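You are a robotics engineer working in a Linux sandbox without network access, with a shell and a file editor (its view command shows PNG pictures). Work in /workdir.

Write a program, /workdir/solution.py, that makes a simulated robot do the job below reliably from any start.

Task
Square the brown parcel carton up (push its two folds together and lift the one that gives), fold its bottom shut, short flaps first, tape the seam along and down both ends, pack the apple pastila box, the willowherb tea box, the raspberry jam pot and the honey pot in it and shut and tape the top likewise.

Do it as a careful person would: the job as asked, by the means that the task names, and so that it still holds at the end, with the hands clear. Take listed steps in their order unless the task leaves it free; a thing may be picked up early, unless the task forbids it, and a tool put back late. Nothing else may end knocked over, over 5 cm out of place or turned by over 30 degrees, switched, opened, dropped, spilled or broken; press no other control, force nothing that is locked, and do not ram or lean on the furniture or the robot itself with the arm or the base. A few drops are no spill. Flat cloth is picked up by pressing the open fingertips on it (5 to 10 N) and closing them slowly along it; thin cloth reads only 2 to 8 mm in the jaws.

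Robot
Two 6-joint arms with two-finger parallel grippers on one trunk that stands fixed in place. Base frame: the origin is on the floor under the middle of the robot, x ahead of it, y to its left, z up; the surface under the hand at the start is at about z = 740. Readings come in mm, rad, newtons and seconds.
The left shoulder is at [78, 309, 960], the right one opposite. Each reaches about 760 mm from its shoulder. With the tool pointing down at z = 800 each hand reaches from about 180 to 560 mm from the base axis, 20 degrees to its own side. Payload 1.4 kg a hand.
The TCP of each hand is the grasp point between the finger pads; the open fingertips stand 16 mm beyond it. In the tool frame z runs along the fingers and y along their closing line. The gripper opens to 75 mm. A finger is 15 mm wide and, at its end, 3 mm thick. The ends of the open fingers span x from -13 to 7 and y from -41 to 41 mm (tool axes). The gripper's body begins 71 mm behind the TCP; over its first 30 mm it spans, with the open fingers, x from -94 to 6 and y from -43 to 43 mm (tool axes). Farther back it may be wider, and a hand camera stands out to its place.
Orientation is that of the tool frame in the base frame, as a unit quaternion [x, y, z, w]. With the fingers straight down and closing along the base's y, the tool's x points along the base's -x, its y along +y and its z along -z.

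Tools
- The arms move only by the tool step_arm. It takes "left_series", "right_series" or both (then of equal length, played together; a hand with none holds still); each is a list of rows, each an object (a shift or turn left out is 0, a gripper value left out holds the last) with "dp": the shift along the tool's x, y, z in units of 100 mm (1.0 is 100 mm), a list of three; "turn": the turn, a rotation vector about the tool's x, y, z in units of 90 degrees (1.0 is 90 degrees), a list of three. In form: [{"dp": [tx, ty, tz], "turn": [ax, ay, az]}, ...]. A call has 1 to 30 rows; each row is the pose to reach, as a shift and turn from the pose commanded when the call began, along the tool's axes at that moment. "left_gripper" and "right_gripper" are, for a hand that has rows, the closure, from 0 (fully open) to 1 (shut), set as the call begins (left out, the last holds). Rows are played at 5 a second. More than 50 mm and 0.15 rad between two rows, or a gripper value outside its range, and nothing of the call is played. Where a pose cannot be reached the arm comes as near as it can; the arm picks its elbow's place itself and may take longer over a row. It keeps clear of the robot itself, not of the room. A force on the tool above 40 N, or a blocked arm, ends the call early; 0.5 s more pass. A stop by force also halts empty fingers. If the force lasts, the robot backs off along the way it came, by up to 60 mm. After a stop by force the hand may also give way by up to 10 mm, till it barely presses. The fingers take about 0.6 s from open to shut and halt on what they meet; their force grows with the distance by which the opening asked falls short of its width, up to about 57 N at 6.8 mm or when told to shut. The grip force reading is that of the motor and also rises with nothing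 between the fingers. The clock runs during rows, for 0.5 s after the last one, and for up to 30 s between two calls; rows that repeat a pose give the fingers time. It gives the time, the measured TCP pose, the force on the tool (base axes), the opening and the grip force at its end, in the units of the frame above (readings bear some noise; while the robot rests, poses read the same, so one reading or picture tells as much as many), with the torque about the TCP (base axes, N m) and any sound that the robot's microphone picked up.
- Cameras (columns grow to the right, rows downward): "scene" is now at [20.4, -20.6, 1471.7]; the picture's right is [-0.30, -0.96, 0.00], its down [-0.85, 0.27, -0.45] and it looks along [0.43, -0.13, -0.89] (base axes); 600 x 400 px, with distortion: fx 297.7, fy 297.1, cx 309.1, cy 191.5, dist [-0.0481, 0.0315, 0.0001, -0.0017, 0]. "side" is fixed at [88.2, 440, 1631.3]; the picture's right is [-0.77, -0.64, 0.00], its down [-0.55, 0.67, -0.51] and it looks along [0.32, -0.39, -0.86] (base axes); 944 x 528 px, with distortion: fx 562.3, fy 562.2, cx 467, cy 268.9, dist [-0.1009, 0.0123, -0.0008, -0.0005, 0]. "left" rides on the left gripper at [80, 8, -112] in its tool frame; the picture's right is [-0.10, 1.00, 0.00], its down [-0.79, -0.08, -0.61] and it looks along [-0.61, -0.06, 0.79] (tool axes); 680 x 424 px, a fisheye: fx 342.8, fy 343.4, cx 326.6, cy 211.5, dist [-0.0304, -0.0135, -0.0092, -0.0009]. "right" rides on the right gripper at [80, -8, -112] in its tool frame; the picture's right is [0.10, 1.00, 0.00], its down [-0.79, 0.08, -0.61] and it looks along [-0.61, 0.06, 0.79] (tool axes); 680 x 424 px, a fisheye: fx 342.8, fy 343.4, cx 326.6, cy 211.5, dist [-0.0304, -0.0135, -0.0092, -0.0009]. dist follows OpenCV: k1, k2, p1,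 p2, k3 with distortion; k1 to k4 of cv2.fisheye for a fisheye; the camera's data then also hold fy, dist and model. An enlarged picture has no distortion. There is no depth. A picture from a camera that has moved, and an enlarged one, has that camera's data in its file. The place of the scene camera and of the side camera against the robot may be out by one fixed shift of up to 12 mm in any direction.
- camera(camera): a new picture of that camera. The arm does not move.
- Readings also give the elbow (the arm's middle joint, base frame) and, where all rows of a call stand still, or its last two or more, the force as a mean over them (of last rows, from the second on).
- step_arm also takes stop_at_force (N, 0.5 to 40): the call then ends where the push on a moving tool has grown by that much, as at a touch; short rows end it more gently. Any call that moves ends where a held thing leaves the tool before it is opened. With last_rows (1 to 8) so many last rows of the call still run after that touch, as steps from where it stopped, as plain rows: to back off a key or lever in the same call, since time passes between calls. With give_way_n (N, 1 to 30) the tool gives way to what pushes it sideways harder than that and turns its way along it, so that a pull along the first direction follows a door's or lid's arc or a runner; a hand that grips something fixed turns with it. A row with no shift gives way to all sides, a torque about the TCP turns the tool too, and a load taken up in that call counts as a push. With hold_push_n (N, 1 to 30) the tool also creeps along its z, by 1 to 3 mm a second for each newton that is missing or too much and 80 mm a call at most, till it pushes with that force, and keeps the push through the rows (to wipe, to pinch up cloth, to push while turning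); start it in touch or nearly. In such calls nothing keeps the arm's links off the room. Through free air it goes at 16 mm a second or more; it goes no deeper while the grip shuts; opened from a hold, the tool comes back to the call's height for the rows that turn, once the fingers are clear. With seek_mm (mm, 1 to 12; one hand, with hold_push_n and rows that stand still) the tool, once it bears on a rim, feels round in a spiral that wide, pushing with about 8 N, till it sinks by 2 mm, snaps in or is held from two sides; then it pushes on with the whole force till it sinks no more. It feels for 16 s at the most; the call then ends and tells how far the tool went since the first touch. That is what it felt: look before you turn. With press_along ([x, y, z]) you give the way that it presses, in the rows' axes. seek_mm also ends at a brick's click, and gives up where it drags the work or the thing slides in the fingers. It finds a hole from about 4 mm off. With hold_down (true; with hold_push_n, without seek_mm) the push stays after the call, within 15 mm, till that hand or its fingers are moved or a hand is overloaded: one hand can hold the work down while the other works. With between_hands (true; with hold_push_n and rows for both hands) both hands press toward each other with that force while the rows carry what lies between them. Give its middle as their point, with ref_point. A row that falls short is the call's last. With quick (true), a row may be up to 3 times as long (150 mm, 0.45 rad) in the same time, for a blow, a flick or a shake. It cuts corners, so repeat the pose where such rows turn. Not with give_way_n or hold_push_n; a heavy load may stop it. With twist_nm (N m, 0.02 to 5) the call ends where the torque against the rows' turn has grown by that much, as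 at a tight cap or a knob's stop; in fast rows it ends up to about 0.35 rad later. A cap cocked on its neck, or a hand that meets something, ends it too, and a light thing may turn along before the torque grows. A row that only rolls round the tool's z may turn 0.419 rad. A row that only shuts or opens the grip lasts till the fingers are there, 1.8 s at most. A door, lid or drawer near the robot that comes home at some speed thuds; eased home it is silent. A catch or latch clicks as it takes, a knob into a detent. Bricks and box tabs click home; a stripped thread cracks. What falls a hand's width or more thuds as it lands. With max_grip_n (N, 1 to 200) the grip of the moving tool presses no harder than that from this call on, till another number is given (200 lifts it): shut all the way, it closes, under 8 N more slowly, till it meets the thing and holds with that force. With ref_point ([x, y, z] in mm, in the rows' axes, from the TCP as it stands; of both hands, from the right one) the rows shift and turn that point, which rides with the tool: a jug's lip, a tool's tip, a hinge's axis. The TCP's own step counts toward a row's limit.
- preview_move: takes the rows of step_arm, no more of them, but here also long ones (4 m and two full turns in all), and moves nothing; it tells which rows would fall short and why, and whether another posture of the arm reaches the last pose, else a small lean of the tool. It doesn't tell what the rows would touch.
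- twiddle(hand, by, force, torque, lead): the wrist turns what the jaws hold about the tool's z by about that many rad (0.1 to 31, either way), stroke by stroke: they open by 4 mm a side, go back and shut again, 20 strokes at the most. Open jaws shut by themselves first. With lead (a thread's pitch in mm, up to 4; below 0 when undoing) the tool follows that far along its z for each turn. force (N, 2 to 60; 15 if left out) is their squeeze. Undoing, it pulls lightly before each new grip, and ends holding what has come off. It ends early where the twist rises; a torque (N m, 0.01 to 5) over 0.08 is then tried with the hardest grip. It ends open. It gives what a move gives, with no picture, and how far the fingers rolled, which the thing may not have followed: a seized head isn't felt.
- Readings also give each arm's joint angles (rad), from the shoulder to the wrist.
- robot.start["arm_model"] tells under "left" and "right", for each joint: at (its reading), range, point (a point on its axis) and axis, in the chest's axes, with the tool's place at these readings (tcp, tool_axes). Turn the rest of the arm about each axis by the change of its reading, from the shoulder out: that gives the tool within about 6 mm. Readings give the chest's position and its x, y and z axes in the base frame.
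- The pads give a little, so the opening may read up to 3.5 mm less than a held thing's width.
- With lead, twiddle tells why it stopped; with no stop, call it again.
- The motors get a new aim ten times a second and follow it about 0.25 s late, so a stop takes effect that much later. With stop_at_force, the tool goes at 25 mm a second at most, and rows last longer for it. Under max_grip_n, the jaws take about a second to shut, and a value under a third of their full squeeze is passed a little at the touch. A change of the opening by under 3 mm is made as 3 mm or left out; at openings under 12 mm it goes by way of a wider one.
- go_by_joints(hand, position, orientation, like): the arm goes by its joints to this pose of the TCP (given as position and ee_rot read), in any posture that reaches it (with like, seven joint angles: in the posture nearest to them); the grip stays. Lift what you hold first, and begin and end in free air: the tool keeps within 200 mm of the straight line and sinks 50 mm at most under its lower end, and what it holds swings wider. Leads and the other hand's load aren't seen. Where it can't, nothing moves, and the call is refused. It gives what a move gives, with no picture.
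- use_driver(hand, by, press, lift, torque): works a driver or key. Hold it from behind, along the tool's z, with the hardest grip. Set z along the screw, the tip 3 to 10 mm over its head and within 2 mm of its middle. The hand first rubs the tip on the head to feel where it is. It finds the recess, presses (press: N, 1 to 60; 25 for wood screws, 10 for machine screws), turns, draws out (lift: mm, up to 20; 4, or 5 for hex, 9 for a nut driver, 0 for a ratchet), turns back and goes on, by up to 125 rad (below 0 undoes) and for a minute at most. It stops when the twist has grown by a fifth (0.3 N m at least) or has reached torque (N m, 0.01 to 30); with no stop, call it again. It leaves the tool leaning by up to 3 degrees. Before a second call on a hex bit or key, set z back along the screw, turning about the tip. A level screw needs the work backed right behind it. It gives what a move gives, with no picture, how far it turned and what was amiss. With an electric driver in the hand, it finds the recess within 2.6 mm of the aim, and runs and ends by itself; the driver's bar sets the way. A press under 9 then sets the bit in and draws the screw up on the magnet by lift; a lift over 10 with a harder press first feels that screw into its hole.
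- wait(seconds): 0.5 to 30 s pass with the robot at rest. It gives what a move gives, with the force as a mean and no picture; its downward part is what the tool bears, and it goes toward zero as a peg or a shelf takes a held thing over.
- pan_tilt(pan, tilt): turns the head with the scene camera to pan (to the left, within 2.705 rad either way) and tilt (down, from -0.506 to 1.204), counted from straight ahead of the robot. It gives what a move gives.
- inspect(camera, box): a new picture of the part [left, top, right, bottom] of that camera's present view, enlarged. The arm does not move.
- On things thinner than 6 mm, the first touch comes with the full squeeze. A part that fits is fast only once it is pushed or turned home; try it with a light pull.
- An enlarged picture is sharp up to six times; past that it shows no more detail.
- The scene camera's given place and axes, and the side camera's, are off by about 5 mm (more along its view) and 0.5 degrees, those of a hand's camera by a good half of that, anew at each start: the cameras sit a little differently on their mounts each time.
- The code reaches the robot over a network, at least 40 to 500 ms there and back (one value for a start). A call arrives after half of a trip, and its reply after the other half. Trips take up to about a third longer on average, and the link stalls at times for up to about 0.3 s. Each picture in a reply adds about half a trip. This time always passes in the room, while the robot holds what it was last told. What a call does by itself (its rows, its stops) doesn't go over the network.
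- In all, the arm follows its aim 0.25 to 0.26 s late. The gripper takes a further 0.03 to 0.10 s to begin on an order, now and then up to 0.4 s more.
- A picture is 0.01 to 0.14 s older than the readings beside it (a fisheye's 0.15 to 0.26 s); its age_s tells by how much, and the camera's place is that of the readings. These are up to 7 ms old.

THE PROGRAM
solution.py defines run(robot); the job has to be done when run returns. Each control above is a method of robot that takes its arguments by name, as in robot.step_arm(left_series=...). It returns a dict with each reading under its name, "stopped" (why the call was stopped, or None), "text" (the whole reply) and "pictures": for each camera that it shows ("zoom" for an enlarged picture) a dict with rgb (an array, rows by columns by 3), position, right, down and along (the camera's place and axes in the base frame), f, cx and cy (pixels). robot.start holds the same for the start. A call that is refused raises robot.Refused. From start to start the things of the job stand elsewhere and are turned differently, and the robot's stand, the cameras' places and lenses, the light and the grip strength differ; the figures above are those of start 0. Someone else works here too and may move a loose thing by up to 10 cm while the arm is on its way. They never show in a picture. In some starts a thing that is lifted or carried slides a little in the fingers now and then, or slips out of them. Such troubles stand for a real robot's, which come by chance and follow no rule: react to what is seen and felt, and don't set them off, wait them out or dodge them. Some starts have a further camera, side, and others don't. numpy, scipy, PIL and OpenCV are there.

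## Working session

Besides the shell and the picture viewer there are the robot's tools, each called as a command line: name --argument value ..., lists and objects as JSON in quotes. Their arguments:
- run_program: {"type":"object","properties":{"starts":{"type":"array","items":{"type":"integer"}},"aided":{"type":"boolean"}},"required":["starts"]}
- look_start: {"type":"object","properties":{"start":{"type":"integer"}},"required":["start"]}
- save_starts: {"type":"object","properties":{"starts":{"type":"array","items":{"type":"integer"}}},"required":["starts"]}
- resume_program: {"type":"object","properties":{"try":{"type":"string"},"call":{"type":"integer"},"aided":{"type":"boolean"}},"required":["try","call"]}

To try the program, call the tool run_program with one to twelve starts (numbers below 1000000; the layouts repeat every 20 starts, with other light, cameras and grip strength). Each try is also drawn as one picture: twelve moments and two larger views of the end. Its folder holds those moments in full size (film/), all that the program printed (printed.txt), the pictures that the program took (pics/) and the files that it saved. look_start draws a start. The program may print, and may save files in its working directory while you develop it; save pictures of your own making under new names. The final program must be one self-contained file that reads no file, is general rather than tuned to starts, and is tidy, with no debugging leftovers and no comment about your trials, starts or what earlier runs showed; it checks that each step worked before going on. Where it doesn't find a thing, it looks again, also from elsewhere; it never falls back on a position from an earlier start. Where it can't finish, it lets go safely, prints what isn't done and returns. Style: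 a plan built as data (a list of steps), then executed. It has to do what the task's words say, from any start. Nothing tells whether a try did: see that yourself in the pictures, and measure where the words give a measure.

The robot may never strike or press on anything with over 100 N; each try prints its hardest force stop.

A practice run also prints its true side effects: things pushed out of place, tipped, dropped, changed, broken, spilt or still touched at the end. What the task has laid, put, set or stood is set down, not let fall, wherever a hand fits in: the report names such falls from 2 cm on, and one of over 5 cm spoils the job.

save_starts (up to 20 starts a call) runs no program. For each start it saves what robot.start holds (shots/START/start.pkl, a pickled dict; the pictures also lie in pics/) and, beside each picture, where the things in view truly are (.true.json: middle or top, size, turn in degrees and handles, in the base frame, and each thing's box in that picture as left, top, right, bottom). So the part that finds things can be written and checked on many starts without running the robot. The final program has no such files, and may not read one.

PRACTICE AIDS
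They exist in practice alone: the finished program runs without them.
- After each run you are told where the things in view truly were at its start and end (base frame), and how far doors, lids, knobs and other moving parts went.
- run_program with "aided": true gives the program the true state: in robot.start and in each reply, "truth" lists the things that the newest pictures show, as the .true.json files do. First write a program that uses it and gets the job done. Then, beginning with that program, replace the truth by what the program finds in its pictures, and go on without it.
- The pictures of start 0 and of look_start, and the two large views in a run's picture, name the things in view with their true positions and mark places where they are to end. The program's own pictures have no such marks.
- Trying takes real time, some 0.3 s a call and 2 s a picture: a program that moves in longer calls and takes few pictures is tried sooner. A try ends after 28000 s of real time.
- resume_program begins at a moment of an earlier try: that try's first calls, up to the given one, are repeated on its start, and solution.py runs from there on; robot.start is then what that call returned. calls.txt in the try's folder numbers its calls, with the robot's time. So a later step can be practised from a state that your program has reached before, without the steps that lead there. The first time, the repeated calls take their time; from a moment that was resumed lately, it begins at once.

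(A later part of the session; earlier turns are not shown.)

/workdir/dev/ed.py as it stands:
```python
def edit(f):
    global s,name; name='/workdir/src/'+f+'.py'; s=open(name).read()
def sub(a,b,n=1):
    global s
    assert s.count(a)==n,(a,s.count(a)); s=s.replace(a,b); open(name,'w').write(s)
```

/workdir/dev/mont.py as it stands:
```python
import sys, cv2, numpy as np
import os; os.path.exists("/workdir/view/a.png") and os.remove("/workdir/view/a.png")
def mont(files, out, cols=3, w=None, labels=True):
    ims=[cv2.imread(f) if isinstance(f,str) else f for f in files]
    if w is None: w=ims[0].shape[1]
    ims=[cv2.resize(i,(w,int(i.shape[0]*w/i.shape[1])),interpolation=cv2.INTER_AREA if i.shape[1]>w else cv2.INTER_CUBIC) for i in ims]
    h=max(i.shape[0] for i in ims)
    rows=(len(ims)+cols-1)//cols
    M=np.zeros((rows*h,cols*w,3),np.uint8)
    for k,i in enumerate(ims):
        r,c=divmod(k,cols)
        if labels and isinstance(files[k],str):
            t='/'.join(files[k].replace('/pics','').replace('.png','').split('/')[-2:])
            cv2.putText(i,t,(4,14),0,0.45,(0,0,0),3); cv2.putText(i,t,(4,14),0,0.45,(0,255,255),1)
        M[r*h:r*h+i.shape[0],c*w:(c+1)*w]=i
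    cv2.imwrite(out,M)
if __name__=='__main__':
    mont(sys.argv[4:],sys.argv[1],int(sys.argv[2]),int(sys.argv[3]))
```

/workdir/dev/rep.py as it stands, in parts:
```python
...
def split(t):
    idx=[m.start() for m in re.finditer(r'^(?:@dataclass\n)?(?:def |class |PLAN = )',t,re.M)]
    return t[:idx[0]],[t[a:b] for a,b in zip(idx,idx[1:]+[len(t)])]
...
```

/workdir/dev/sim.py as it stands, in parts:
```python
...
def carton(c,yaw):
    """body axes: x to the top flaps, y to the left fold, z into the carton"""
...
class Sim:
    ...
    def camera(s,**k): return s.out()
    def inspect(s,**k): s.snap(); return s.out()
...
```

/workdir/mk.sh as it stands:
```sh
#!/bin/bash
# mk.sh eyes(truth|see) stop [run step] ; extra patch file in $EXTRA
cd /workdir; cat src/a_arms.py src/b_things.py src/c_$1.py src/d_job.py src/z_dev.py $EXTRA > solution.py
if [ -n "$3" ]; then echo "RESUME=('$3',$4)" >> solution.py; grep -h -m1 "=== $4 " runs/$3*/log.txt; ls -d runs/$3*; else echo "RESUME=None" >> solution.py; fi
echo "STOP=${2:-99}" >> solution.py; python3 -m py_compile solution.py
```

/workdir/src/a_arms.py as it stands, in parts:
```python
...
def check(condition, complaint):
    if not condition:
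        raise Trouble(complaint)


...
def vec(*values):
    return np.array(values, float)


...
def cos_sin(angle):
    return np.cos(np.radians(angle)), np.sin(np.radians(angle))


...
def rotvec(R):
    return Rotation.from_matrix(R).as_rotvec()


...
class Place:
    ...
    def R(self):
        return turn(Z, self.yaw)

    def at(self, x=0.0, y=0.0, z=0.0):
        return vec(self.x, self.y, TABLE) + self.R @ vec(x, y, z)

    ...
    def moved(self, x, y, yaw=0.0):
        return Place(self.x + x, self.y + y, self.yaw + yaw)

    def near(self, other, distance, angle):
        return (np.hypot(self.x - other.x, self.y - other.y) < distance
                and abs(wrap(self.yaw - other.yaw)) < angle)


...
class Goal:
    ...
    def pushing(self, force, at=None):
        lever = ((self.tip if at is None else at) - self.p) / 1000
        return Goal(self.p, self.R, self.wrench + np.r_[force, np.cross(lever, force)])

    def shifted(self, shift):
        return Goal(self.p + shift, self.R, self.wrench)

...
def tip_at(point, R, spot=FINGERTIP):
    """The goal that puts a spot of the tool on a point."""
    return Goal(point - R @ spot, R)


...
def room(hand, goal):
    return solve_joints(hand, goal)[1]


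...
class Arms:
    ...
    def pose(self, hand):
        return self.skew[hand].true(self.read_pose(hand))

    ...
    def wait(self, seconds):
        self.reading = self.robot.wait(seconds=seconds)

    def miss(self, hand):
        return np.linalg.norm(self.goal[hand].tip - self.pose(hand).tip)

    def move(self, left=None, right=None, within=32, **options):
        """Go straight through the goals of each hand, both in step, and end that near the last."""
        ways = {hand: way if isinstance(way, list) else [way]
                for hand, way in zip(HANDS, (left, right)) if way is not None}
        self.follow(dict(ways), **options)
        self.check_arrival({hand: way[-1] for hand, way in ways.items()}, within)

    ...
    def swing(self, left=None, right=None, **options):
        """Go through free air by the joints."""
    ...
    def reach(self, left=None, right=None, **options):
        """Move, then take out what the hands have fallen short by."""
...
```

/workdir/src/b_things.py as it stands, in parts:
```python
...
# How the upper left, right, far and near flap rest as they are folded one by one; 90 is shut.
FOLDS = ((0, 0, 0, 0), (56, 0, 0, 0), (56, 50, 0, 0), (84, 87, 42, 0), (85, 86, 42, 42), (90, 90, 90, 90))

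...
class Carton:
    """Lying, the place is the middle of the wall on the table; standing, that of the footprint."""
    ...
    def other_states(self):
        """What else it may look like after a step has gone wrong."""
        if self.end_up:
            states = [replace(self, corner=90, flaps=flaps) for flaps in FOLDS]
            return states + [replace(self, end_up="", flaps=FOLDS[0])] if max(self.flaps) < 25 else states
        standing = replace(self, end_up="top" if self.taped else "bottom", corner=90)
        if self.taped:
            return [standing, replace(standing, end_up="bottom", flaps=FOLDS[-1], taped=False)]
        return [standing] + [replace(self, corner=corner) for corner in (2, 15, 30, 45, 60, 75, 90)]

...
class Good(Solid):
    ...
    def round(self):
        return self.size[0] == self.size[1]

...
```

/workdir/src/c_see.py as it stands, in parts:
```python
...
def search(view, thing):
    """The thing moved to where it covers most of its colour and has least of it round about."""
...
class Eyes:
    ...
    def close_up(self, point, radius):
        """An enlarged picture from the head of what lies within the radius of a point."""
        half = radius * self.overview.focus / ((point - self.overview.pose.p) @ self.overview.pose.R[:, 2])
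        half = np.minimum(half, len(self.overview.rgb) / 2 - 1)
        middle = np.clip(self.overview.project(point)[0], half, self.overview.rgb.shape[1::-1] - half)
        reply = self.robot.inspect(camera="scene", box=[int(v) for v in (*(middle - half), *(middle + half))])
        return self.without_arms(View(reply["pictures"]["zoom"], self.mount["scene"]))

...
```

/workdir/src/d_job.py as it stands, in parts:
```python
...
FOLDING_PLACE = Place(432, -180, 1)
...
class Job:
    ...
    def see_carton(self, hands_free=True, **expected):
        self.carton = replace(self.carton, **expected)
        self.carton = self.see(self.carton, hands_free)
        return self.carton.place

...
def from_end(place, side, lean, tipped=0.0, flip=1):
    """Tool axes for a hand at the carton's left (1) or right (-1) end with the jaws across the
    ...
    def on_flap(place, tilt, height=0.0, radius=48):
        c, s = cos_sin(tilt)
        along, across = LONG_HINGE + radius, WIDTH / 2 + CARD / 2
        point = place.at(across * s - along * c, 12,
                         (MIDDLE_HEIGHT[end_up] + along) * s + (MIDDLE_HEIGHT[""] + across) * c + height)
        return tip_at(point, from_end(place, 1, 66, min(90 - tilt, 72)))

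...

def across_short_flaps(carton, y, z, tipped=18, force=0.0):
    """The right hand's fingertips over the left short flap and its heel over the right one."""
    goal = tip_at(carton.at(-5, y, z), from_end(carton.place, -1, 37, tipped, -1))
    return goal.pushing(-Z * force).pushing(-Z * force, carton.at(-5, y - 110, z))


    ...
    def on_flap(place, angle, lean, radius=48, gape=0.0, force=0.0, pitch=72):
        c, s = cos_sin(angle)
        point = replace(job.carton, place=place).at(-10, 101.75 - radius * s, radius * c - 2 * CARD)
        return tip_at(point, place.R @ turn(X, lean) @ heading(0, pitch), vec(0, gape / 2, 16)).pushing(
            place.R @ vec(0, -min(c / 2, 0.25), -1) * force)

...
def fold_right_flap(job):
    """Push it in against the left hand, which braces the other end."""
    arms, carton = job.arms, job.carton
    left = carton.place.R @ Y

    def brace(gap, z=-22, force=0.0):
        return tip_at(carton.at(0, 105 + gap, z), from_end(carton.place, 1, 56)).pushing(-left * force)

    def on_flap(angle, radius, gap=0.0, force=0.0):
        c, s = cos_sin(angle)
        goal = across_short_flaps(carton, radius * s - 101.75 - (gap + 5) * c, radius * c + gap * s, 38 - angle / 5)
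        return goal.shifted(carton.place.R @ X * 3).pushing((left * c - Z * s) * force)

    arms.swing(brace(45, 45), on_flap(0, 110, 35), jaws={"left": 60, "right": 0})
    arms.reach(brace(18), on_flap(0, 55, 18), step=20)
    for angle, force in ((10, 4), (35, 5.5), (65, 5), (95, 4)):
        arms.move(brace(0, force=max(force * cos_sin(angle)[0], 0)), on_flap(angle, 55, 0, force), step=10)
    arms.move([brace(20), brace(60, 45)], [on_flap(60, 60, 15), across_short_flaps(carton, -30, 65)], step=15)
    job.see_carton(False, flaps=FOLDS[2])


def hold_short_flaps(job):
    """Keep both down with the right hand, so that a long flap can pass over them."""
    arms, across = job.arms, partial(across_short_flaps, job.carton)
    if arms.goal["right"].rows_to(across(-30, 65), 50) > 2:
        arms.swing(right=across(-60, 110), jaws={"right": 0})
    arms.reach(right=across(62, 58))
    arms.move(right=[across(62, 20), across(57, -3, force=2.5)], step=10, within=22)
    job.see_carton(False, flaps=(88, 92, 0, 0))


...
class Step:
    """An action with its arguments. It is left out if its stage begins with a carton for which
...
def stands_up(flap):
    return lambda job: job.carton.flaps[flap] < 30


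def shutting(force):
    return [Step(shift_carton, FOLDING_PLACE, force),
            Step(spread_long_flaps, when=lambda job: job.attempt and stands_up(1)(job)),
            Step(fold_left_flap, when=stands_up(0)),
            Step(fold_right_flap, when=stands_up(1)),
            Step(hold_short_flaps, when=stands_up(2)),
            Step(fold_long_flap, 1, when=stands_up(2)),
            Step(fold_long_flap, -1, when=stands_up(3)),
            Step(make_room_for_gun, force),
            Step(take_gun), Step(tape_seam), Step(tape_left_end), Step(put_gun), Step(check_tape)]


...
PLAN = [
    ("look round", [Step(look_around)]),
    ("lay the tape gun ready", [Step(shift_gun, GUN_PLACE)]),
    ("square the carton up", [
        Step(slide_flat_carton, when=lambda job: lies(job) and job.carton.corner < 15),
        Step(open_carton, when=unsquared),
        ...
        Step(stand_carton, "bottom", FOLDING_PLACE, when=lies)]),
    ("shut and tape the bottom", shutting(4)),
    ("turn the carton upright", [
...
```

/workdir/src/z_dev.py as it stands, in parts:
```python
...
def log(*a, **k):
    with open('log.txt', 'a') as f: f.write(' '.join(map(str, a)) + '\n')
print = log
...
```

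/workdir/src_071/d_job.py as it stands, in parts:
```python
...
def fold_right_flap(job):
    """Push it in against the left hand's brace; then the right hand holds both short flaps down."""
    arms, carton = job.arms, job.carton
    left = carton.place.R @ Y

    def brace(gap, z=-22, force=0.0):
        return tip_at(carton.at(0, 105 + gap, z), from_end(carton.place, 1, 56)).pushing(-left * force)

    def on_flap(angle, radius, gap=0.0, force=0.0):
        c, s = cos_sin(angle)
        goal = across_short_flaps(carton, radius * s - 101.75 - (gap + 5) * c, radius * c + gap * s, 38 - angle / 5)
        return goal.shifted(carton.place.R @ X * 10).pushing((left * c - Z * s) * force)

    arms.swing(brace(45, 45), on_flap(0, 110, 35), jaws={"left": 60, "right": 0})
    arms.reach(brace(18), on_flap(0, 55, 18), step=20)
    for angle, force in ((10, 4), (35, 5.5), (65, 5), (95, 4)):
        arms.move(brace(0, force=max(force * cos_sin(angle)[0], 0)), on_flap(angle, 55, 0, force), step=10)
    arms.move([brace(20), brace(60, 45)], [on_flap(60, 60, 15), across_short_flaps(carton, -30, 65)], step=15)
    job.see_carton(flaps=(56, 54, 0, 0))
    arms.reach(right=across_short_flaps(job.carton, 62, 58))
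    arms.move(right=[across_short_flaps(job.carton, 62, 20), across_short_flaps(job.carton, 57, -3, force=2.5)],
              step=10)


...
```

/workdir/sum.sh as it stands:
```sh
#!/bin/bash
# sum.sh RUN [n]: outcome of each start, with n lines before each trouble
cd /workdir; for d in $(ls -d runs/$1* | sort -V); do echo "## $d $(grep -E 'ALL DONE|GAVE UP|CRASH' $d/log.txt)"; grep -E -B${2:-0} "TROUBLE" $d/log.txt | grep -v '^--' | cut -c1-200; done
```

```bash
cd /workdir && python3 - <<'E'
exec(open('/workdir/dev/ed.py').read()); edit('d_job')
sub('''        goal = across_short_flaps(carton, radius * s - 101.75 - (gap + 5) * c, radius * c + gap * s, 38 - angle / 5)
        return goal.shifted(carton.place.R @ X * 3).pushing((left * c - Z * s) * force)
''','''        goal = across_short_flaps(carton, radius * s - 101.75 - (gap + 5) * c, radius * c + gap * s, 38 - angle / 3.8)
        return goal.shifted(carton.place.R @ X * (3 + 5 * s)).pushing((left * c - Z * s) * force)
''')
sub('''        arms.move(brace(0, force=max(force * cos_sin(angle)[0], 0)), on_flap(angle, 55, 0, force), step=10)
''','''        if angle > carton.flaps[1] - 10:
            arms.move(brace(0, force=max(force * cos_sin(angle)[0], 0)), on_flap(angle, 55, 0, force), step=10)
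    check(arms.miss("right") < 17, "the right flap does not go down")
''')
sub('''    job.see_carton(False, flaps=(88, 92, 0, 0))
''','''    check(job.carton.place.near(job.see_carton(False, flaps=(88, 92, 0, 0)), 26, 9), "the hand pushes the carton away")
''')
sub('Step(fold_right_flap, when=stands_up(1))','Step(fold_right_flap, when=stands_up(2))')
sub('''("shut and tape the bottom", shutting(4)),''','''("shut and tape the bottom", [Step(stand_carton, "bottom", FOLDING_PLACE, when=lies), *shutting(4)]),''')
edit('b_things')
sub('''            return states + [replace(self, end_up="", flaps=FOLDS[0])] if max(self.flaps) < 25 else states
''','''            return states + [replace(state, end_up="") for state in states[:1 if self.taped else 3]]
''')
E
cat > /tmp/t1.py <<'E'
exec(open('/workdir/dev/ds.py').read())
for up in ('bottom',):
 for dx,dy,yaw in ((0,0,0),(-15,0,-6),(15,15,6),(15,-15,6)):
  c=Carton(FOLDING_PLACE.moved(dx,dy,yaw),up,90)
  print(up,dx,[[float(round(room('right',across_short_flaps(c,55*cos_sin(a)[1]-101.75-5*cos_sin(a)[0],55*cos_sin(a)[0],38-a/k)),2)) for a in (0,10,35,65,95)] for k in (5,3.8)])
import re
for d in sorted(glob.glob('runs/07[2358]_*')+glob.glob('runs/08[59]_*')):
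  last=None; s=''; o=[]
  for l in open(d+'/log.txt'):
    if l.startswith('==='): s=l.split()[3]
    m=re.search(r'see carton \((-?\d+),(-?\d+),(-?\d+)\)',l)
    if m:
      p=vec(*map(float,m.groups()))
      if s=='hold_short_flaps': o.append((p-last).astype(int).tolist())
      last=p
  print(*o,end='')
E
python3 /tmp/t1.py
```

```text
bottom 0 [[0.67, 0.69, 0.74, 0.79, 0.76], [0.67, 0.69, 0.75, 0.73, 0.67]]
bottom -15 [[0.69, 0.72, 0.75, 0.67, 0.63], [0.69, 0.72, 0.75, 0.66, 0.63]]
bottom 15 [[0.66, 0.68, 0.73, 0.73, 0.71], [0.66, 0.68, 0.68, 0.63, 0.57]]
bottom 15 [[0.63, 0.62, 0.63, 0.64, 0.62], [0.63, 0.61, 0.58, 0.54, 0.49]]
[0, 3, 0][1, 3, 0][0, 1, 0] [0, 0, 0][2, 3, 0][-1, -24, 1][0, 3, 0] [0, -1, 0][1, 2, 0] [0, 0, 0][1, 1, 0][0, 2, 0] [0, 0, 1][1, -20, 3] [1, 0, 0][0, 0, 0] [0, -13, 2][0, 2, 0] [0, 0, 0][1, 1, 0] [0, 0, 0][1, 1, 0] [0, 0, 0][1, 1, 0] [0, 0, 1][0, 2, 0] [1, -1, 0][0, 1, 0] [0, -1, 0][4, -29, 1] [0, 0, 0][0, 0, -1][2, -23, 2] [0, 0, 0][0, 1, 0] [0, 0, 0][0, 0, 0] [1, 0, 0][2, -36, 6]
```

```bash
cd /workdir && python3 - <<'E'
exec(open('/workdir/dev/ed.py').read()); edit('d_job')
sub('''def across_short_flaps(carton, y, z, tipped=18, force=0.0):''','''def across_short_flaps(carton, y, z, tipped=18, lean=37, force=0.0):''')
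sub('from_end(carton.place, -1, 37, tipped, -1))','from_end(carton.place, -1, lean, tipped, -1))')
sub('''        goal = across_short_flaps(carton, radius * s - 101.75 - (gap + 5) * c, radius * c + gap * s, 38 - angle / 3.8)
''','''        goal = across_short_flaps(carton, radius * s - 101.75 - (gap + 5) * c, radius * c + gap * s,
                                  38 - angle / 4, min(58 - angle / 3, 37))
''')
sub('((10, 4), (35, 5.5), (65, 5), (95, 4)):','((10, 4), (35, 5.5), (65, 5), (103, 4.5)):')
sub('''    check(arms.miss("right") < 17, "the right flap does not go down")
''','''    arms.wait(2)
    check(arms.miss("right") < 20, "the right flap does not go down")
''')
edit('b_things'); sub('(56, 50, 0, 0)','(56, 54, 0, 0)')
E
cat > /tmp/t1.py <<'E'
exec(open('/workdir/dev/ds.py').read())
for up in ('bottom','top'):
 for dx,dy,yaw in ((0,0,0),(-15,0,-6),(15,15,6),(15,-15,6)):
  c=Carton(FOLDING_PLACE.moved(dx,dy,yaw),up,90)
  print(up,dx,[float(round(room('right',across_short_flaps(c,55*cos_sin(a)[1]-101.75-5*cos_sin(a)[0],55*cos_sin(a)[0],38-a/4,min(58-a/3,37))),2)) for a in (0,10,35,65,103)])
E
python3 /tmp/t1.py; ./mk.sh see
```

```text
bottom 0 [0.67, 0.69, 0.75, 0.75, 0.62]
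bottom -15 [0.69, 0.72, 0.75, 0.66, 0.5]
bottom 15 [0.66, 0.68, 0.69, 0.66, 0.64]
bottom 15 [0.63, 0.61, 0.59, 0.57, 0.59]
top 0 [0.67, 0.69, 0.75, 0.78, 0.62]
top -15 [0.69, 0.72, 0.75, 0.66, 0.5]
top 15 [0.66, 0.68, 0.74, 0.81, 0.69]
top 15 [0.64, 0.67, 0.73, 0.8, 0.77]
```

run_program --starts '[21]' --aided true

```text
start 21: the program ran to its end; ended at 1116 s after 457 calls; force stops 0; side effects: none; picture: runs/090_start21/film.png
truly, at the start (base frame, mm): brown parcel carton middle [449.0, -173.0, 742.0], turned -90.0 degrees; apple pastila box middle [503.0, 98.0, 765.0], turned -104.0 degrees; brown parcel carton inside top [404.0, -173.0, 813.0], turned -90.0 degrees; willowherb tea box middle [584.0, 79.0, 783.0], turned -104.0 degrees; raspberry jam pot middle [428.0, 162.0, 785.0], turned -104.0 degrees; honey pot middle [407.0, 76.0, 785.0], turned -104.0 degrees; brown parcel carton left bottom flap middle [366.0, -143.0, 748.0], turned to 0.0 degrees (shut 90.0, open 0.0); brown parcel carton front bottom flap middle [362.0, -173.0, 742.0], turned to 0.0 degrees (shut 90.0, open 0.0); brown parcel carton left wall middle [449.0, -143.0, 748.0], turned to 2.0 degrees (shut 90.0, open 0.0); brown parcel carton back bottom flap middle [362.0, -313.0, 751.0], turned to 0.0 degrees (shut 90.0, open 0.0); brown parcel carton right bottom flap middle [366.0, -343.0, 744.0], turned to -0.0 degrees (shut 90.0, open 0.0); brown parcel carton back wall middle [448.0, -313.0, 751.0], turned to 178.0 degrees (shut 90.0, open 0.0); brown parcel carton left top flap middle [531.0, -143.0, 748.0], turned to 0.0 degrees (shut 90.0, open 0.0); brown parcel carton front top flap middle [535.0, -174.0, 742.0], turned to 0.0 degrees (shut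 90.0, open 0.0); brown parcel carton right wall middle [448.0, -344.0, 744.0], turned to 2.0 degrees (shut 90.0, open 0.0); brown parcel carton back top flap middle [535.0, -313.0, 751.0], turned to 0.0 degrees (shut 90.0, open 0.0)
truly, at the end (base frame, mm): brown parcel carton middle [512.0, -188.0, 792.0], turned -91.0 degrees; apple pastila box middle [411.0, -142.0, 765.0], turned -91.0 degrees; brown parcel carton inside top [441.0, -187.0, 748.0], turned -91.0 degrees; willowherb tea box middle [466.0, -136.0, 782.0], turned -91.0 degrees; raspberry jam pot middle [409.0, -245.0, 784.0], turned -83.0 degrees; honey pot middle [473.0, -245.0, 784.0], turned 99.0 degrees; radio tuning knob middle [392.0, -802.0, 946.0], turned to 0.0 degrees (shut 0.0, open 270.0); red tape gun middle [466.0, -559.0, 769.0], turned 8.0 degrees; radio middle [490.0, -854.0, 986.0], turned -180.0 degrees; brown parcel carton right wall middle [439.0, -289.0, 792.0], turned to 89.7 degrees (shut 90.0, open 0.0); brown parcel carton right top flap middle [439.0, -253.0, 839.0], turned to 90.0 degrees (shut 90.0, open 0.0)
truly, parts that move: brown parcel carton left bottom flap turns from 90 (shut) to 0 (open) degrees: 0 at the start, -1.6 to 107.8 on the way, 89.7 at the end; brown parcel carton front bottom flap turns from 90 (shut) to 0 (open) degrees: 0 at the start, -1.5 to 90.3 on the way, 90 at the end; brown parcel carton left wall turns from 90 (shut) to 0 (open) degrees: 2 at the start, 2 to 135 on the way, 89.7 at the end; brown parcel carton back bottom flap turns from 90 (shut) to 0 (open) degrees: 0 at the start, -3.2 to 90.3 on the way, 90 at the end; brown parcel carton right bottom flap turns from 90 (shut) to 0 (open) degrees: -0 at the start, -0 to 90 on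 the way, 89.7 at the end; brown parcel carton back wall turns from 90 (shut) to 0 (open) degrees: 178 at the start, 45 to 178 on the way, 90.3 at the end; brown parcel carton left top flap turns from 90 (shut) to 0 (open) degrees: 0 at the start, 0 to 106.8 on the way, 90 at the end; brown parcel carton front top flap turns from 90 (shut) to 0 (open) degrees: 0 at the start, -1.8 to 90.3 on the way, 90.3 at the end
```

```bash
cd /workdir; ./sum.sh 090; grep -A14 '=== 10 ' runs/090_start21/log.txt | cut -c1-190; grep -A10 '=== 37 ' runs/090_start21/log.txt | tail -5| cut -c1-190; grep -hE 'see (apple|willow|rasp|honey)|held|^tape' runs/090_start21/log.txt runs/089_start18/log.txt | cut -c1-150
```

```text
## runs/090_start21 === 48 @454 ALL DONE t=1111
=== 10 @106 fold_right_flap t=254 cpu=8
[107] fold_right_flap:1173 L(429,-28,960) e(0,0,0) F(0,0,0) o60 R(446,-320,1024) e(0,-1,-1) F(-1,2,-2) o0 | c(370,-177,861) y4 t90 lb59 lw88
[108] fold_right_flap:1174 L(431,-54,893) e(0,1,0) F(2,0,1) o60 R(446,-303,971) e(0,-1,1) F(0,0,1) o0 | c(370,-177,861) y4 t90 lb59 lw88
[109] fold_right_flap:1177 L(434,-74,896) e(3,-1,3) F(-2,6,0) o60 R(443,-273,971) e(-1,2,2) F(2,-4,2) o0 | c(374,-189,861) y8 t90 lb59 lw87 rb17
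[110] fold_right_flap:1177 L(435,-78,897) e(3,-5,4) F(-3,6,0) o60 R(440,-249,955) e(-5,3,-5) F(-1,-2,1) o0 | c(374,-192,861) y7 t90 lb59 lw87 rb44
[111] fold_right_flap:1177 L(435,-77,897) e(3,-4,4) F(-1,3,0) o60 R(439,-233,932) e(-6,-2,-6) F(-2,-2,3) o0 | c(374,-192,861) y8 t90 lb59 lw87 rb70
[112] fold_right_flap:1177 L(435,-68,890) e(4,5,-3) F(0,2,0) o59 R(447,-236,916) e(2,-11,13) F(-3,-7,14) o0 | c(388,-180,861) y3 t90 lb59 lw88 rb82
[114] fold_right_flap:1180 L(427,-14,956) e(0,-1,-4) F(-1,0,-2) o60 R(436,-208,979) e(0,0,-1) F(0,0,-2) o0 | c(386,-172,861) y5 t90 lb59 lw87 rb45
[115] . see carton (453,-171,4) err(-5,-2,-1) k86 f(56,54,-1,1) 0.9/0.89
=== 11 @115 hold_short_flaps t=273 cpu=8
[116] hold_short_flaps:1189 R(442,-109,974) e(-1,1,1) F(0,-1,1) o0 | c(386,-172,861) y5 t90 lb59 lw87 rb45
[117] hold_short_flaps:1190 R(442,-112,916) e(-2,3,4) F(0,2,8) o0 | c(387,-198,861) y6 t90 lb84 lw87 rb88
[118] . see carton (455,-196,6) err(-4,-3,0) k86 f(88,92,0,1) 0.8/0.89
=== 12 @118 fold_long_flap t=278 cpu=8
[119] take_long_flap:1204 L(510,-26,972) e(1,-1,-1) F(1,0,1) o52 | c(387,-198,861) y6 t90 lb84 lw87 rb88
[350] fold_right_flap:1177 L(432,-73,823) e(5,5,-3) F(0,3,1) o60 R(426,-233,830) e(-5,-2,-5) F(-2,-1,5) o0 | c(503,-183,792) y0 t90 lt58 rt104
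[352] fold_right_flap:1180 L(426,-18,891) e(-1,1,-2) F(-2,0,-1) o60 R(422,-213,911) e(-1,0,-2) F(0,0,-1) o0 | c(503,-183,792) y0 t90 lt58 rt58
[353] . see carton (428,-186,0) err(-3,-2,0) k89 f(56,54,2,2) 0.8/0.99
=== 38 @353 hold_short_flaps t=838 cpu=14
[354] hold_short_flaps:1189 R(422,-125,903) e(-1,-1,-3) F(2,-1,0) o0 | c(503,-183,792) y0 t90 lt58 rt58
[165] . held (8,-1,1)(0,0,0) 0.20/0.96 0.20/1.00
[168] . held (7,-1,1)(0,-1,0) 0.20/0.92 0.20/0.92 0.42/0.01 0.20/0.28 0.44/0.07
tape (12,13,13,13,13,14,14,14,14,14,15,15,15,16,16,16,16,16,16) (43,43,44,44,46,46,47,47,48,49,49,49,50,50,50,50,50,50,50) (14,14,15,15,15,15,15,15,16
tape (29,30,30) (40,40,43) (30,31,30)
tape (0,0,0) (25,25,23) (0,0,0)
[240] . see apple pastila box (500,93,-14) err(-3,-5,0) 1.0/0.21 1.0/0.97
[242] . see apple pastila box (506,97,-15) err(3,-1,-1) 1.0/1.00
[260] . see willowherb tea box NONE 1.0/0.00 0.2/1.00
[261] . see willowherb tea box (582,73,-14) err(-2,-6,0) 1.0/0.14 1.0/1.00
[263] . see willowherb tea box (590,73,-15) err(6,-6,-1) 1.0/0.68 1.0/0.70
[282] . see raspberry jam pot (424,158,0) err(-4,-4,0) 1.0/0.00 0.3/1.00
[284] . see raspberry jam pot (429,163,2) err(1,1,0) 1.0/1.00
[300] . see honey pot (402,73,0) err(-5,-3,0) 1.0/0.00 0.5/0.92
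[302] . see honey pot (408,76,0) err(1,0,0) 1.0/0.97
[392] . held (8,0,2)(0,0,0) 0.20/0.62 0.20/0.62
[395] . held (7,-1,2)(0,-2,0) 0.20/0.85 0.20/0.85 0.40/0.02 0.21/0.11 0.44/0.08
tape (12,13,13,13,14,14,14,14,14,15,14,15,15,15,15,15,15,16,16) (40,41,43,44,45,45,46,46,47,47,48,48,49,49,49,49,49,49,49) (13,14,14,14,14,14,15,15,15
tape (29,30,30) (44,44,45) (29,28,29)
tape (0,0,0) (23,23,23) (0,0,0)
[163] . held (10,1,2)(0,0,0) 0.21/0.96 0.21/0.96
[166] . held (10,0,2)(0,-1,0) 0.21/0.85 0.21/0.85 0.47/0.09 0.21/0.85 0.42/0.07
tape (18,18,18,18,19,19,19,19,19,20,20,20,20,20,20,21,21,21,21) (40,42,43,44,46,46,47,49,50,50,51,52,52,53,52,53,53,53,53) (19,19,19,20,20,20,20,20,21
tape (27,28,29) (43,42,42) (28,29,29)
tape (15,15,15) (49,49,50) (15,15,15)
[237] . see apple pastila box (486,109,-1) err(-1,2,0) 1.0/0.95
[239] . see apple pastila box (491,113,-1) err(4,6,0) 1.0/1.00
[256] . see willowherb tea box (570,108,0) err(-1,3,1) 1.0/0.17 0.4/1.00
[258] . see willowherb tea box (578,110,-1) err(7,5,0) 1.0/0.75 1.0/0.77
[275] . see raspberry jam pot NONE 1.0/0.00 0.1/0.00
[276] . see raspberry jam pot (398,154,-4) err(-2,2,0) 1.0/0.00 1.0/0.89
[278] . see raspberry jam pot (400,159,-3) err(0,7,0) 1.0/1.00
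[294] . see honey pot (396,67,0) err(-2,3,0) 1.0/0.00 0.4/0.92
[296] . see honey pot (400,70,0) err(2,6,0) 1.0/0.81
[391] . held (11,0,2)(0,0,0) 0.21/0.93 0.21/0.93
[394] . held (11,0,2)(0,-1,0) 0.21/0.89 0.21/0.89 0.48/0.06 0.21/0.89 0.44/0.05
tape (17,18,18,18,18,18,18,19,19,19,19,20,20,20,20,21,20,21,21) (38,40,41,43,44,45,46,47,48,49,49,50,51,51,51,51,52,52,52) (18,18,19,19,19,20,19,20,20
tape (28,29,29) (44,45,46) (28,29,29)
tape (14,15,15) (50,49,49) (15,15,16)
```

```bash
cd /workdir && cat > /tmp/x1.py <<'E'
def snap(job, box=(380,130,620,330)):
    P=job.arms.robot; P.inspect(camera='side', box=list(box)); job.eyes.close_up(job.carton.at(0,-70,20),110); P.camera(camera='left'); P.camera(camera='right')
def fine(job):
    T=job.arms.robot.T; log('     ', ' '.join(''.join(w[0] for w in k.split()[3:5])+f"{t['now']:.1f}" for k,t in sorted(T.items()) if 'now' in t and 'carton' in k), 'T',job.arms.reading['right_ft_torque'], 'dR', np.degrees(rotvec(job.arms.pose('right').R@job.arms.goal['right'].R.T)))
def fold_right_flap(job):
    arms, carton = job.arms, job.carton
    left = carton.place.R @ Y
    def brace(gap, z=-22, force=0.0):
        return tip_at(carton.at(0, 105 + gap, z), from_end(carton.place, 1, 56)).pushing(-left * force)
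    def on_flap(angle, radius, gap=0.0, force=0.0):
        c, s = cos_sin(angle)
        goal = across_short_flaps(carton, radius * s - 101.75 - (gap + 5) * c, radius * c + gap * s,
                                  38 - angle / 4, min(58 - angle / 3, 37))
        return goal.shifted(carton.place.R @ X * (3 + 5 * s)).pushing((left * c - Z * s) * force)
    arms.swing(brace(45, 45), on_flap(0, 110, 35), jaws={"left": 60, "right": 0})
    arms.reach(brace(18), on_flap(0, 55, 18), step=20)
    for angle, force in ((10, 4), (35, 5.5), (65, 5), (78,5),(90,4.5),(103, 4.5)):
        arms.move(brace(0, force=max(force * cos_sin(angle)[0], 0)), on_flap(angle, 55, 0, force), step=10); fine(job)
        if angle in (78,103): snap(job)
    raise Halt
for _,ss in PLAN:
    for st in ss:
        if st.action.__name__=='fold_right_flap': st.action=fold_right_flap
E
EXTRA=/tmp/x1.py ./mk.sh see 99 090_start21 10
```

```text
=== 10 @106 fold_right_flap t=254 cpu=8
runs/090_start21
```

resume_program --try "090_start21" --call 106 --aided true

```text
start 21: the program ran to its end; ended at 279 s after 18 calls; force stops 0; side effects: parcel left is still touched; parcel right bottom is still touched; parcel front bottom is still touched; picture: runs/091_start21/film.png
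truly, at the start (base frame, mm): brown parcel carton middle [449.0, -173.0, 742.0], turned -90.0 degrees; apple pastila box middle [503.0, 98.0, 765.0], turned -104.0 degrees; brown parcel carton inside top [404.0, -173.0, 813.0], turned -90.0 degrees; willowherb tea box middle [584.0, 79.0, 783.0], turned -104.0 degrees; raspberry jam pot middle [428.0, 162.0, 785.0], turned -104.0 degrees; honey pot middle [407.0, 76.0, 785.0], turned -104.0 degrees; brown parcel carton left bottom flap middle [366.0, -143.0, 748.0], turned to 0.0 degrees (shut 90.0, open 0.0); brown parcel carton front bottom flap middle [362.0, -173.0, 742.0], turned to 0.0 degrees (shut 90.0, open 0.0); brown parcel carton left wall middle [449.0, -143.0, 748.0], turned to 2.0 degrees (shut 90.0, open 0.0); brown parcel carton back bottom flap middle [362.0, -313.0, 751.0], turned to 0.0 degrees (shut 90.0, open 0.0); brown parcel carton right bottom flap middle [366.0, -343.0, 744.0], turned to -0.0 degrees (shut 90.0, open 0.0); brown parcel carton back wall middle [448.0, -313.0, 751.0], turned to 178.0 degrees (shut 90.0, open 0.0); brown parcel carton left top flap middle [531.0, -143.0, 748.0], turned to 0.0 degrees (shut 90.0, open 0.0); brown parcel carton front top flap middle [535.0, -174.0, 742.0], turned to 0.0 degrees (shut 90.0, open 0.0); brown parcel carton right wall middle [448.0, -344.0, 744.0], turned to 2.0 degrees (shut 90.0, open 0.0); brown parcel carton back top flap middle [535.0, -313.0, 751.0], turned to 0.0 degrees (shut 90.0, open 0.0)
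truly, at the end (base frame, mm): brown parcel carton middle [387.0, -184.0, 861.0], turned -85.0 degrees; apple pastila box middle [503.0, 98.0, 765.0], turned -104.0 degrees; brown parcel carton inside top [459.0, -177.0, 906.0], turned -85.0 degrees; willowherb tea box middle [584.0, 79.0, 783.0], turned -104.0 degrees; raspberry jam pot middle [428.0, 162.0, 785.0], turned -104.0 degrees; honey pot middle [407.0, 76.0, 785.0], turned -104.0 degrees; brown parcel carton right bottom flap middle [467.0, -247.0, 913.0], turned to 81.7 degrees (shut 90.0, open 0.0); brown parcel carton left wall middle [449.0, -79.0, 861.0], turned to 87.2 degrees (shut 90.0, open 0.0); brown parcel carton left bottom flap middle [451.0, -110.0, 927.0], turned to 58.6 degrees (shut 90.0, open 0.0); brown parcel carton right wall middle [468.0, -282.0, 861.0], turned to 87.2 degrees (shut 90.0, open 0.0); brown parcel carton front bottom flap middle [388.0, -184.0, 948.0], turned to 0.9 degrees (shut 90.0, open 0.0); brown parcel carton back bottom flap middle [531.0, -177.0, 948.0], turned to -0.7 degrees (shut 90.0, open 0.0); brown parcel carton left top flap middle [449.0, -79.0, 779.0], turned to 0.0 degrees (shut 90.0, open 0.0); brown parcel carton back wall middle [531.0, -177.0, 861.0], turned to 92.8 degrees (shut 90.0, open 0.0); brown parcel carton right top flap middle [468.0, -282.0, 779.0], turned to -0.0 degrees (shut 90.0, open 0.0); brown parcel carton front top flap middle [385.0, -184.0, 775.0], turned to -3.2 degrees (shut 90.0, open 0.0)
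truly, parts that move: brown parcel carton left bottom flap turns from 90 (shut) to 0 (open) degrees: 0 at the start, -1.6 to 107.8 on the way, 58.6 at the end; brown parcel carton front bottom flap turns from 90 (shut) to 0 (open) degrees: 0 at the start, 0 to 1.5 on the way, 0.9 at the end; brown parcel carton left wall turns from 90 (shut) to 0 (open) degrees: 2 at the start, 2 to 135 on the way, 87.2 at the end; brown parcel carton back bottom flap turns from 90 (shut) to 0 (open) degrees: 0 at the start, -3.2 to 0.7 on the way, -0.7 at the end; brown parcel carton right bottom flap turns from 90 (shut) to 0 (open) degrees: -0 at the start, -0 to 81.8 on the way, 81.7 at the end; brown parcel carton back wall turns from 90 (shut) to 0 (open) degrees: 178 at the start, 45 to 178 on the way, 92.8 at the end; brown parcel carton left top flap turns from 90 (shut) to 0 (open) degrees: 0 at the start, 0 to 0 on the way, 0 at the end; brown parcel carton front top flap turns from 90 (shut) to 0 (open) degrees: 0 at the start, -3.2 to 1.5 on the way, -3.2 at the end
```

```bash
cd /workdir && cut -c1-190 runs/091_start21/log.txt | sed 's/.* o[56][09] R/R/' | tail -12; python3 dev/mont.py view/a.png 2 640 $(ls runs/091_start21/v1*.png | sed -n 5,8p)
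```

```text
R(443,-273,972) e(-1,2,3) F(1,-5,2) o0 | c(373,-189,861) y7 t90 lb59 lw87 rb17
      bb0.7 bt1.2 bw92.8 fb0.8 ft0.2 lb58.7 lt0.0 lw87.2 rb17.2 rt-0.0 rw87.2 T [-0.03, -0.01, 0.01] dR [ 0.9 -0.1  0. ]
R(440,-249,955) e(-5,3,-5) F(-1,-3,1) o0 | c(374,-192,861) y8 t90 lb59 lw87 rb44
      bb0.7 bt1.2 bw93.1 fb0.2 ft0.2 lb58.7 lt0.0 lw86.9 rb43.8 rt-0.0 rw86.9 T [0.03, -0.04, 0.0] dR [0.  1.5 0.4]
R(440,-234,932) e(-5,-2,-6) F(-4,0,3) o0 | c(375,-192,861) y8 t90 lb59 lw87 rb70
      bb-0.5 bt1.3 bw93.1 fb0.2 ft0.2 lb58.7 lt0.0 lw86.9 rb69.6 rt-0.0 rw86.9 T [-0.04, -0.04, -0.02] dR [-0.9  1.4 -0. ]
R(443,-232,928) e(-2,-6,2) F(-4,-4,7) o0 | c(379,-189,861) y7 t90 lb59 lw87 rb72
      bb-0.7 bt1.3 bw93.1 fb0.4 ft-0.8 lb58.7 lt0.0 lw86.9 rb72.2 rt-0.0 rw86.9 T [-0.03, 0.16, 0.31] dR [ 0.5  0.  -0.3]
R(445,-233,922) e(0,-9,7) F(-3,-5,8) o0 | c(384,-185,861) y5 t90 lb59 lw87 rb77
      bb-0.7 bt1.3 bw92.8 fb0.9 ft-0.9 lb58.6 lt0.0 lw87.2 rb76.9 rt-0.0 rw87.2 T [0.01, 0.17, 0.29] dR [-0.  -0.4 -0.6]
R(448,-239,915) e(3,-15,13) F(-4,-8,13) o0 | c(387,-184,861) y5 t90 ft-3 lb59 lw87 rb82
      bb-0.7 bt1.3 bw92.8 fb0.9 ft-3.2 lb58.6 lt0.0 lw87.2 rb81.8 rt-0.0 rw87.2 T [0.07, 0.3, 0.34] dR [-0.6 -1.7 -1. ]
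```

View /workdir/view/a.png

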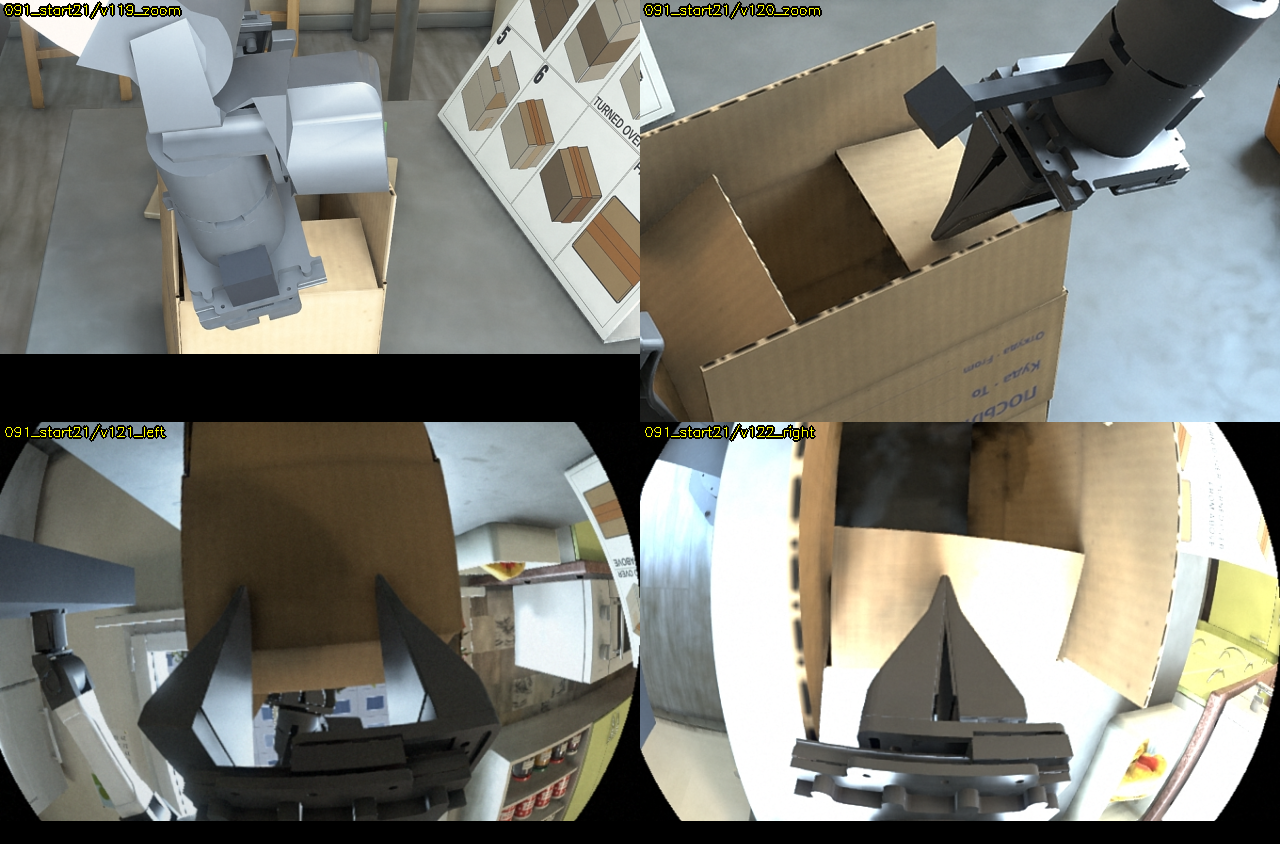

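```bash
cd /workdir && python3 - <<'E'
exec(open('/workdir/dev/ed.py').read()); edit('d_job')
sub('''38 - angle / 4, min(58 - angle / 3, 37))''','''max(38 - angle / 2.6, 6), min(58 - angle / 3, 37))''')
sub('''        return tip_at(carton.at(0, 105 + gap, z), from_end(carton.place, 1, 56)).pushing(-left * force)
''','''        square_on = from_end(carton.place.moved(0, 0, carton.corner - 90), 1, 56)
        return tip_at(carton.at(0, 105 + gap, z), square_on).pushing(-left * force)
''')
E
./mk.sh see 15 090_start21 10
```

```text
=== 10 @106 fold_right_flap t=254 cpu=8
runs/090_start21
```

resume_program --try "090_start21" --call 106 --aided true

```text
start 21: the program ran to its end; ended at 398 s after 52 calls; force stops 0; side effects: none; picture: runs/092_start21/film.png
truly, at the start (base frame, mm): brown parcel carton middle [449.0, -173.0, 742.0], turned -90.0 degrees; apple pastila box middle [503.0, 98.0, 765.0], turned -104.0 degrees; brown parcel carton inside top [404.0, -173.0, 813.0], turned -90.0 degrees; willowherb tea box middle [584.0, 79.0, 783.0], turned -104.0 degrees; raspberry jam pot middle [428.0, 162.0, 785.0], turned -104.0 degrees; honey pot middle [407.0, 76.0, 785.0], turned -104.0 degrees; brown parcel carton left bottom flap middle [366.0, -143.0, 748.0], turned to 0.0 degrees (shut 90.0, open 0.0); brown parcel carton front bottom flap middle [362.0, -173.0, 742.0], turned to 0.0 degrees (shut 90.0, open 0.0); brown parcel carton left wall middle [449.0, -143.0, 748.0], turned to 2.0 degrees (shut 90.0, open 0.0); brown parcel carton back bottom flap middle [362.0, -313.0, 751.0], turned to 0.0 degrees (shut 90.0, open 0.0); brown parcel carton right bottom flap middle [366.0, -343.0, 744.0], turned to -0.0 degrees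 (shut 90.0, open 0.0); brown parcel carton back wall middle [448.0, -313.0, 751.0], turned to 178.0 degrees (shut 90.0, open 0.0); brown parcel carton left top flap middle [531.0, -143.0, 748.0], turned to 0.0 degrees (shut 90.0, open 0.0); brown parcel carton front top flap middle [535.0, -174.0, 742.0], turned to 0.0 degrees (shut 90.0, open 0.0); brown parcel carton right wall middle [448.0, -344.0, 744.0], turned to 2.0 degrees (shut 90.0, open 0.0); brown parcel carton back top flap middle [535.0, -313.0, 751.0], turned to 0.0 degrees (shut 90.0, open 0.0)
truly, at the end (base frame, mm): brown parcel carton middle [370.0, -180.0, 861.0], turned -91.0 degrees; apple pastila box middle [503.0, 98.0, 765.0], turned -104.0 degrees; willowherb tea box middle [584.0, 79.0, 783.0], turned -104.0 degrees; raspberry jam pot middle [428.0, 162.0, 785.0], turned -104.0 degrees; honey pot middle [407.0, 76.0, 785.0], turned -104.0 degrees; brown parcel carton left bottom flap middle [442.0, -115.0, 911.0], turned to 85.6 degrees (shut 90.0, open 0.0); brown parcel carton right bottom flap middle [441.0, -247.0, 911.0], turned to 85.2 degrees (shut 90.0, open 0.0); brown parcel carton left wall middle [443.0, -79.0, 861.0], turned to 89.8 degrees (shut 90.0, open 0.0); brown parcel carton right wall middle [441.0, -283.0, 861.0], turned to 89.8 degrees (shut 90.0, open 0.0); brown parcel carton front bottom flap middle [392.0, -180.0, 940.0], turned to 38.1 degrees (shut 90.0, open 0.0); brown parcel carton back bottom flap middle [493.0, -182.0, 941.0], turned to 35.2 degrees (shut 90.0, open 0.0); brown parcel carton left top flap middle [443.0, -79.0, 779.0], turned to 0.0 degrees (shut 90.0, open 0.0); brown parcel carton back wall middle [514.0, -182.0, 861.0], turned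 to 90.2 degrees (shut 90.0, open 0.0); brown parcel carton right top flap middle [441.0, -283.0, 779.0], turned to -0.0 degrees (shut 90.0, open 0.0); brown parcel carton front top flap middle [370.0, -180.0, 775.0], turned to -0.2 degrees (shut 90.0, open 0.0); parcel goods board middle [495.0, 100.0, 744.0], turned -104.0 degrees
truly, parts that move: brown parcel carton left bottom flap turns from 90 (shut) to 0 (open) degrees: 0 at the start, 0 to 92.2 on the way, 85.6 at the end; brown parcel carton front bottom flap turns from 90 (shut) to 0 (open) degrees: 0 at the start, -1.1 to 73.1 on the way, 38.1 at the end; brown parcel carton left wall turns from 90 (shut) to 0 (open) degrees: 2 at the start, 2 to 90.2 on the way, 89.8 at the end; brown parcel carton back bottom flap turns from 90 (shut) to 0 (open) degrees: 0 at the start, 0 to 76.2 on the way, 35.2 at the end; brown parcel carton right bottom flap turns from 90 (shut) to 0 (open) degrees: -0 at the start, -0 to 105.7 on the way, 85.2 at the end; brown parcel carton back wall turns from 90 (shut) to 0 (open) degrees: 178 at the start, 89.8 to 178 on the way, 90.2 at the end; brown parcel carton left top flap turns from 90 (shut) to 0 (open) degrees: 0 at the start, 0 to 0 on the way, 0 at the end; brown parcel carton front top flap turns from 90 (shut) to 0 (open) degrees: 0 at the start, -1.2 to 1.1 on the way, -0.2 at the end
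```

```bash
cd /workdir && cut -c1-190 runs/092_start21/log.txt | sed 's/.* o[56][09] R/R/' | head -14; tail -3 runs/092_start21/log.txt
```

```text
=== 10 @106 fold_right_flap t=254 cpu=0
R(446,-321,1025) e(0,-1,0) F(0,1,1) o0 | c(370,-177,861) y4 t90 lb59 lw88
R(445,-302,971) e(0,0,1) F(2,-1,0) o0 | c(370,-177,861) y4 t90 lb59 lw88
R(443,-272,971) e(-1,3,2) F(1,-5,2) o0 | c(370,-184,861) y4 t90 lb59 lw87 rb18
R(440,-248,956) e(-5,3,-4) F(-1,-2,1) o0 | c(370,-186,861) y4 t90 lb59 lw87 rb43
R(440,-232,933) e(-5,-1,-5) F(-4,0,2) o0 | c(370,-187,861) y4 t90 lb59 lw87 rb69
R(441,-230,896) e(-4,-5,-7) F(-2,0,3) o0 | c(370,-187,861) y4 t90 lb59 lw87 rb106
R(436,-208,978) e(1,0,-2) F(4,0,0) o0 | c(371,-189,861) y4 t90 lb59 lw87 rb59
[115] . see carton (439,-190,4) err(-3,-2,0) k86 f(56,54,1,0) 0.8/0.84
=== 11 @115 hold_short_flaps t=273 cpu=1
[116] hold_short_flaps:1190 R(429,-127,972) e(-1,1,-1) F(2,-1,-1) o0 | c(371,-189,861) y4 t90 lb59 lw87 rb59
[117] hold_short_flaps:1191 R(431,-131,913) e(0,2,1) F(0,2,6) o0 | c(371,-188,861) y4 t90 lb91 lw87 rb94
[118] . see carton (439,-188,4) err(-3,-2,0) k86 f(88,92,1,0) 0.8/0.89
=== 12 @118 fold_long_flap t=278 cpu=1
[155] leave_end_walls:1099 L(439,-26,968) e(1,-1,-2) F(0,-1,-1) o0 R(436,-336,968) e(0,-1,-2) F(0,0,0) o0 | c(370,-180,861) y-1 t90 bb35 fb38 lb86 rb85
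[156] . see carton (438,-183,-1) err(-4,-2,0) k89 f(85,86,36,38) 1.0/0.89
=== 15 @156 take_gun t=393 cpu=2
```

```bash
cd /workdir && cat > final.sh <<'E'
#!/bin/bash
cd /workdir; cat src/a_arms.py src/b_things.py src/c_see.py src/d_job.py | grep -v '# DEV' > solution.py; python3 -m py_compile solution.py; wc -l solution.py; md5sum solution.py; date
E
chmod +x final.sh; ./final.sh
```

```text
1640 solution.py
2f71571328e516df09e781cfb3547e3f  solution.py
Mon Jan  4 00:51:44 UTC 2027
```

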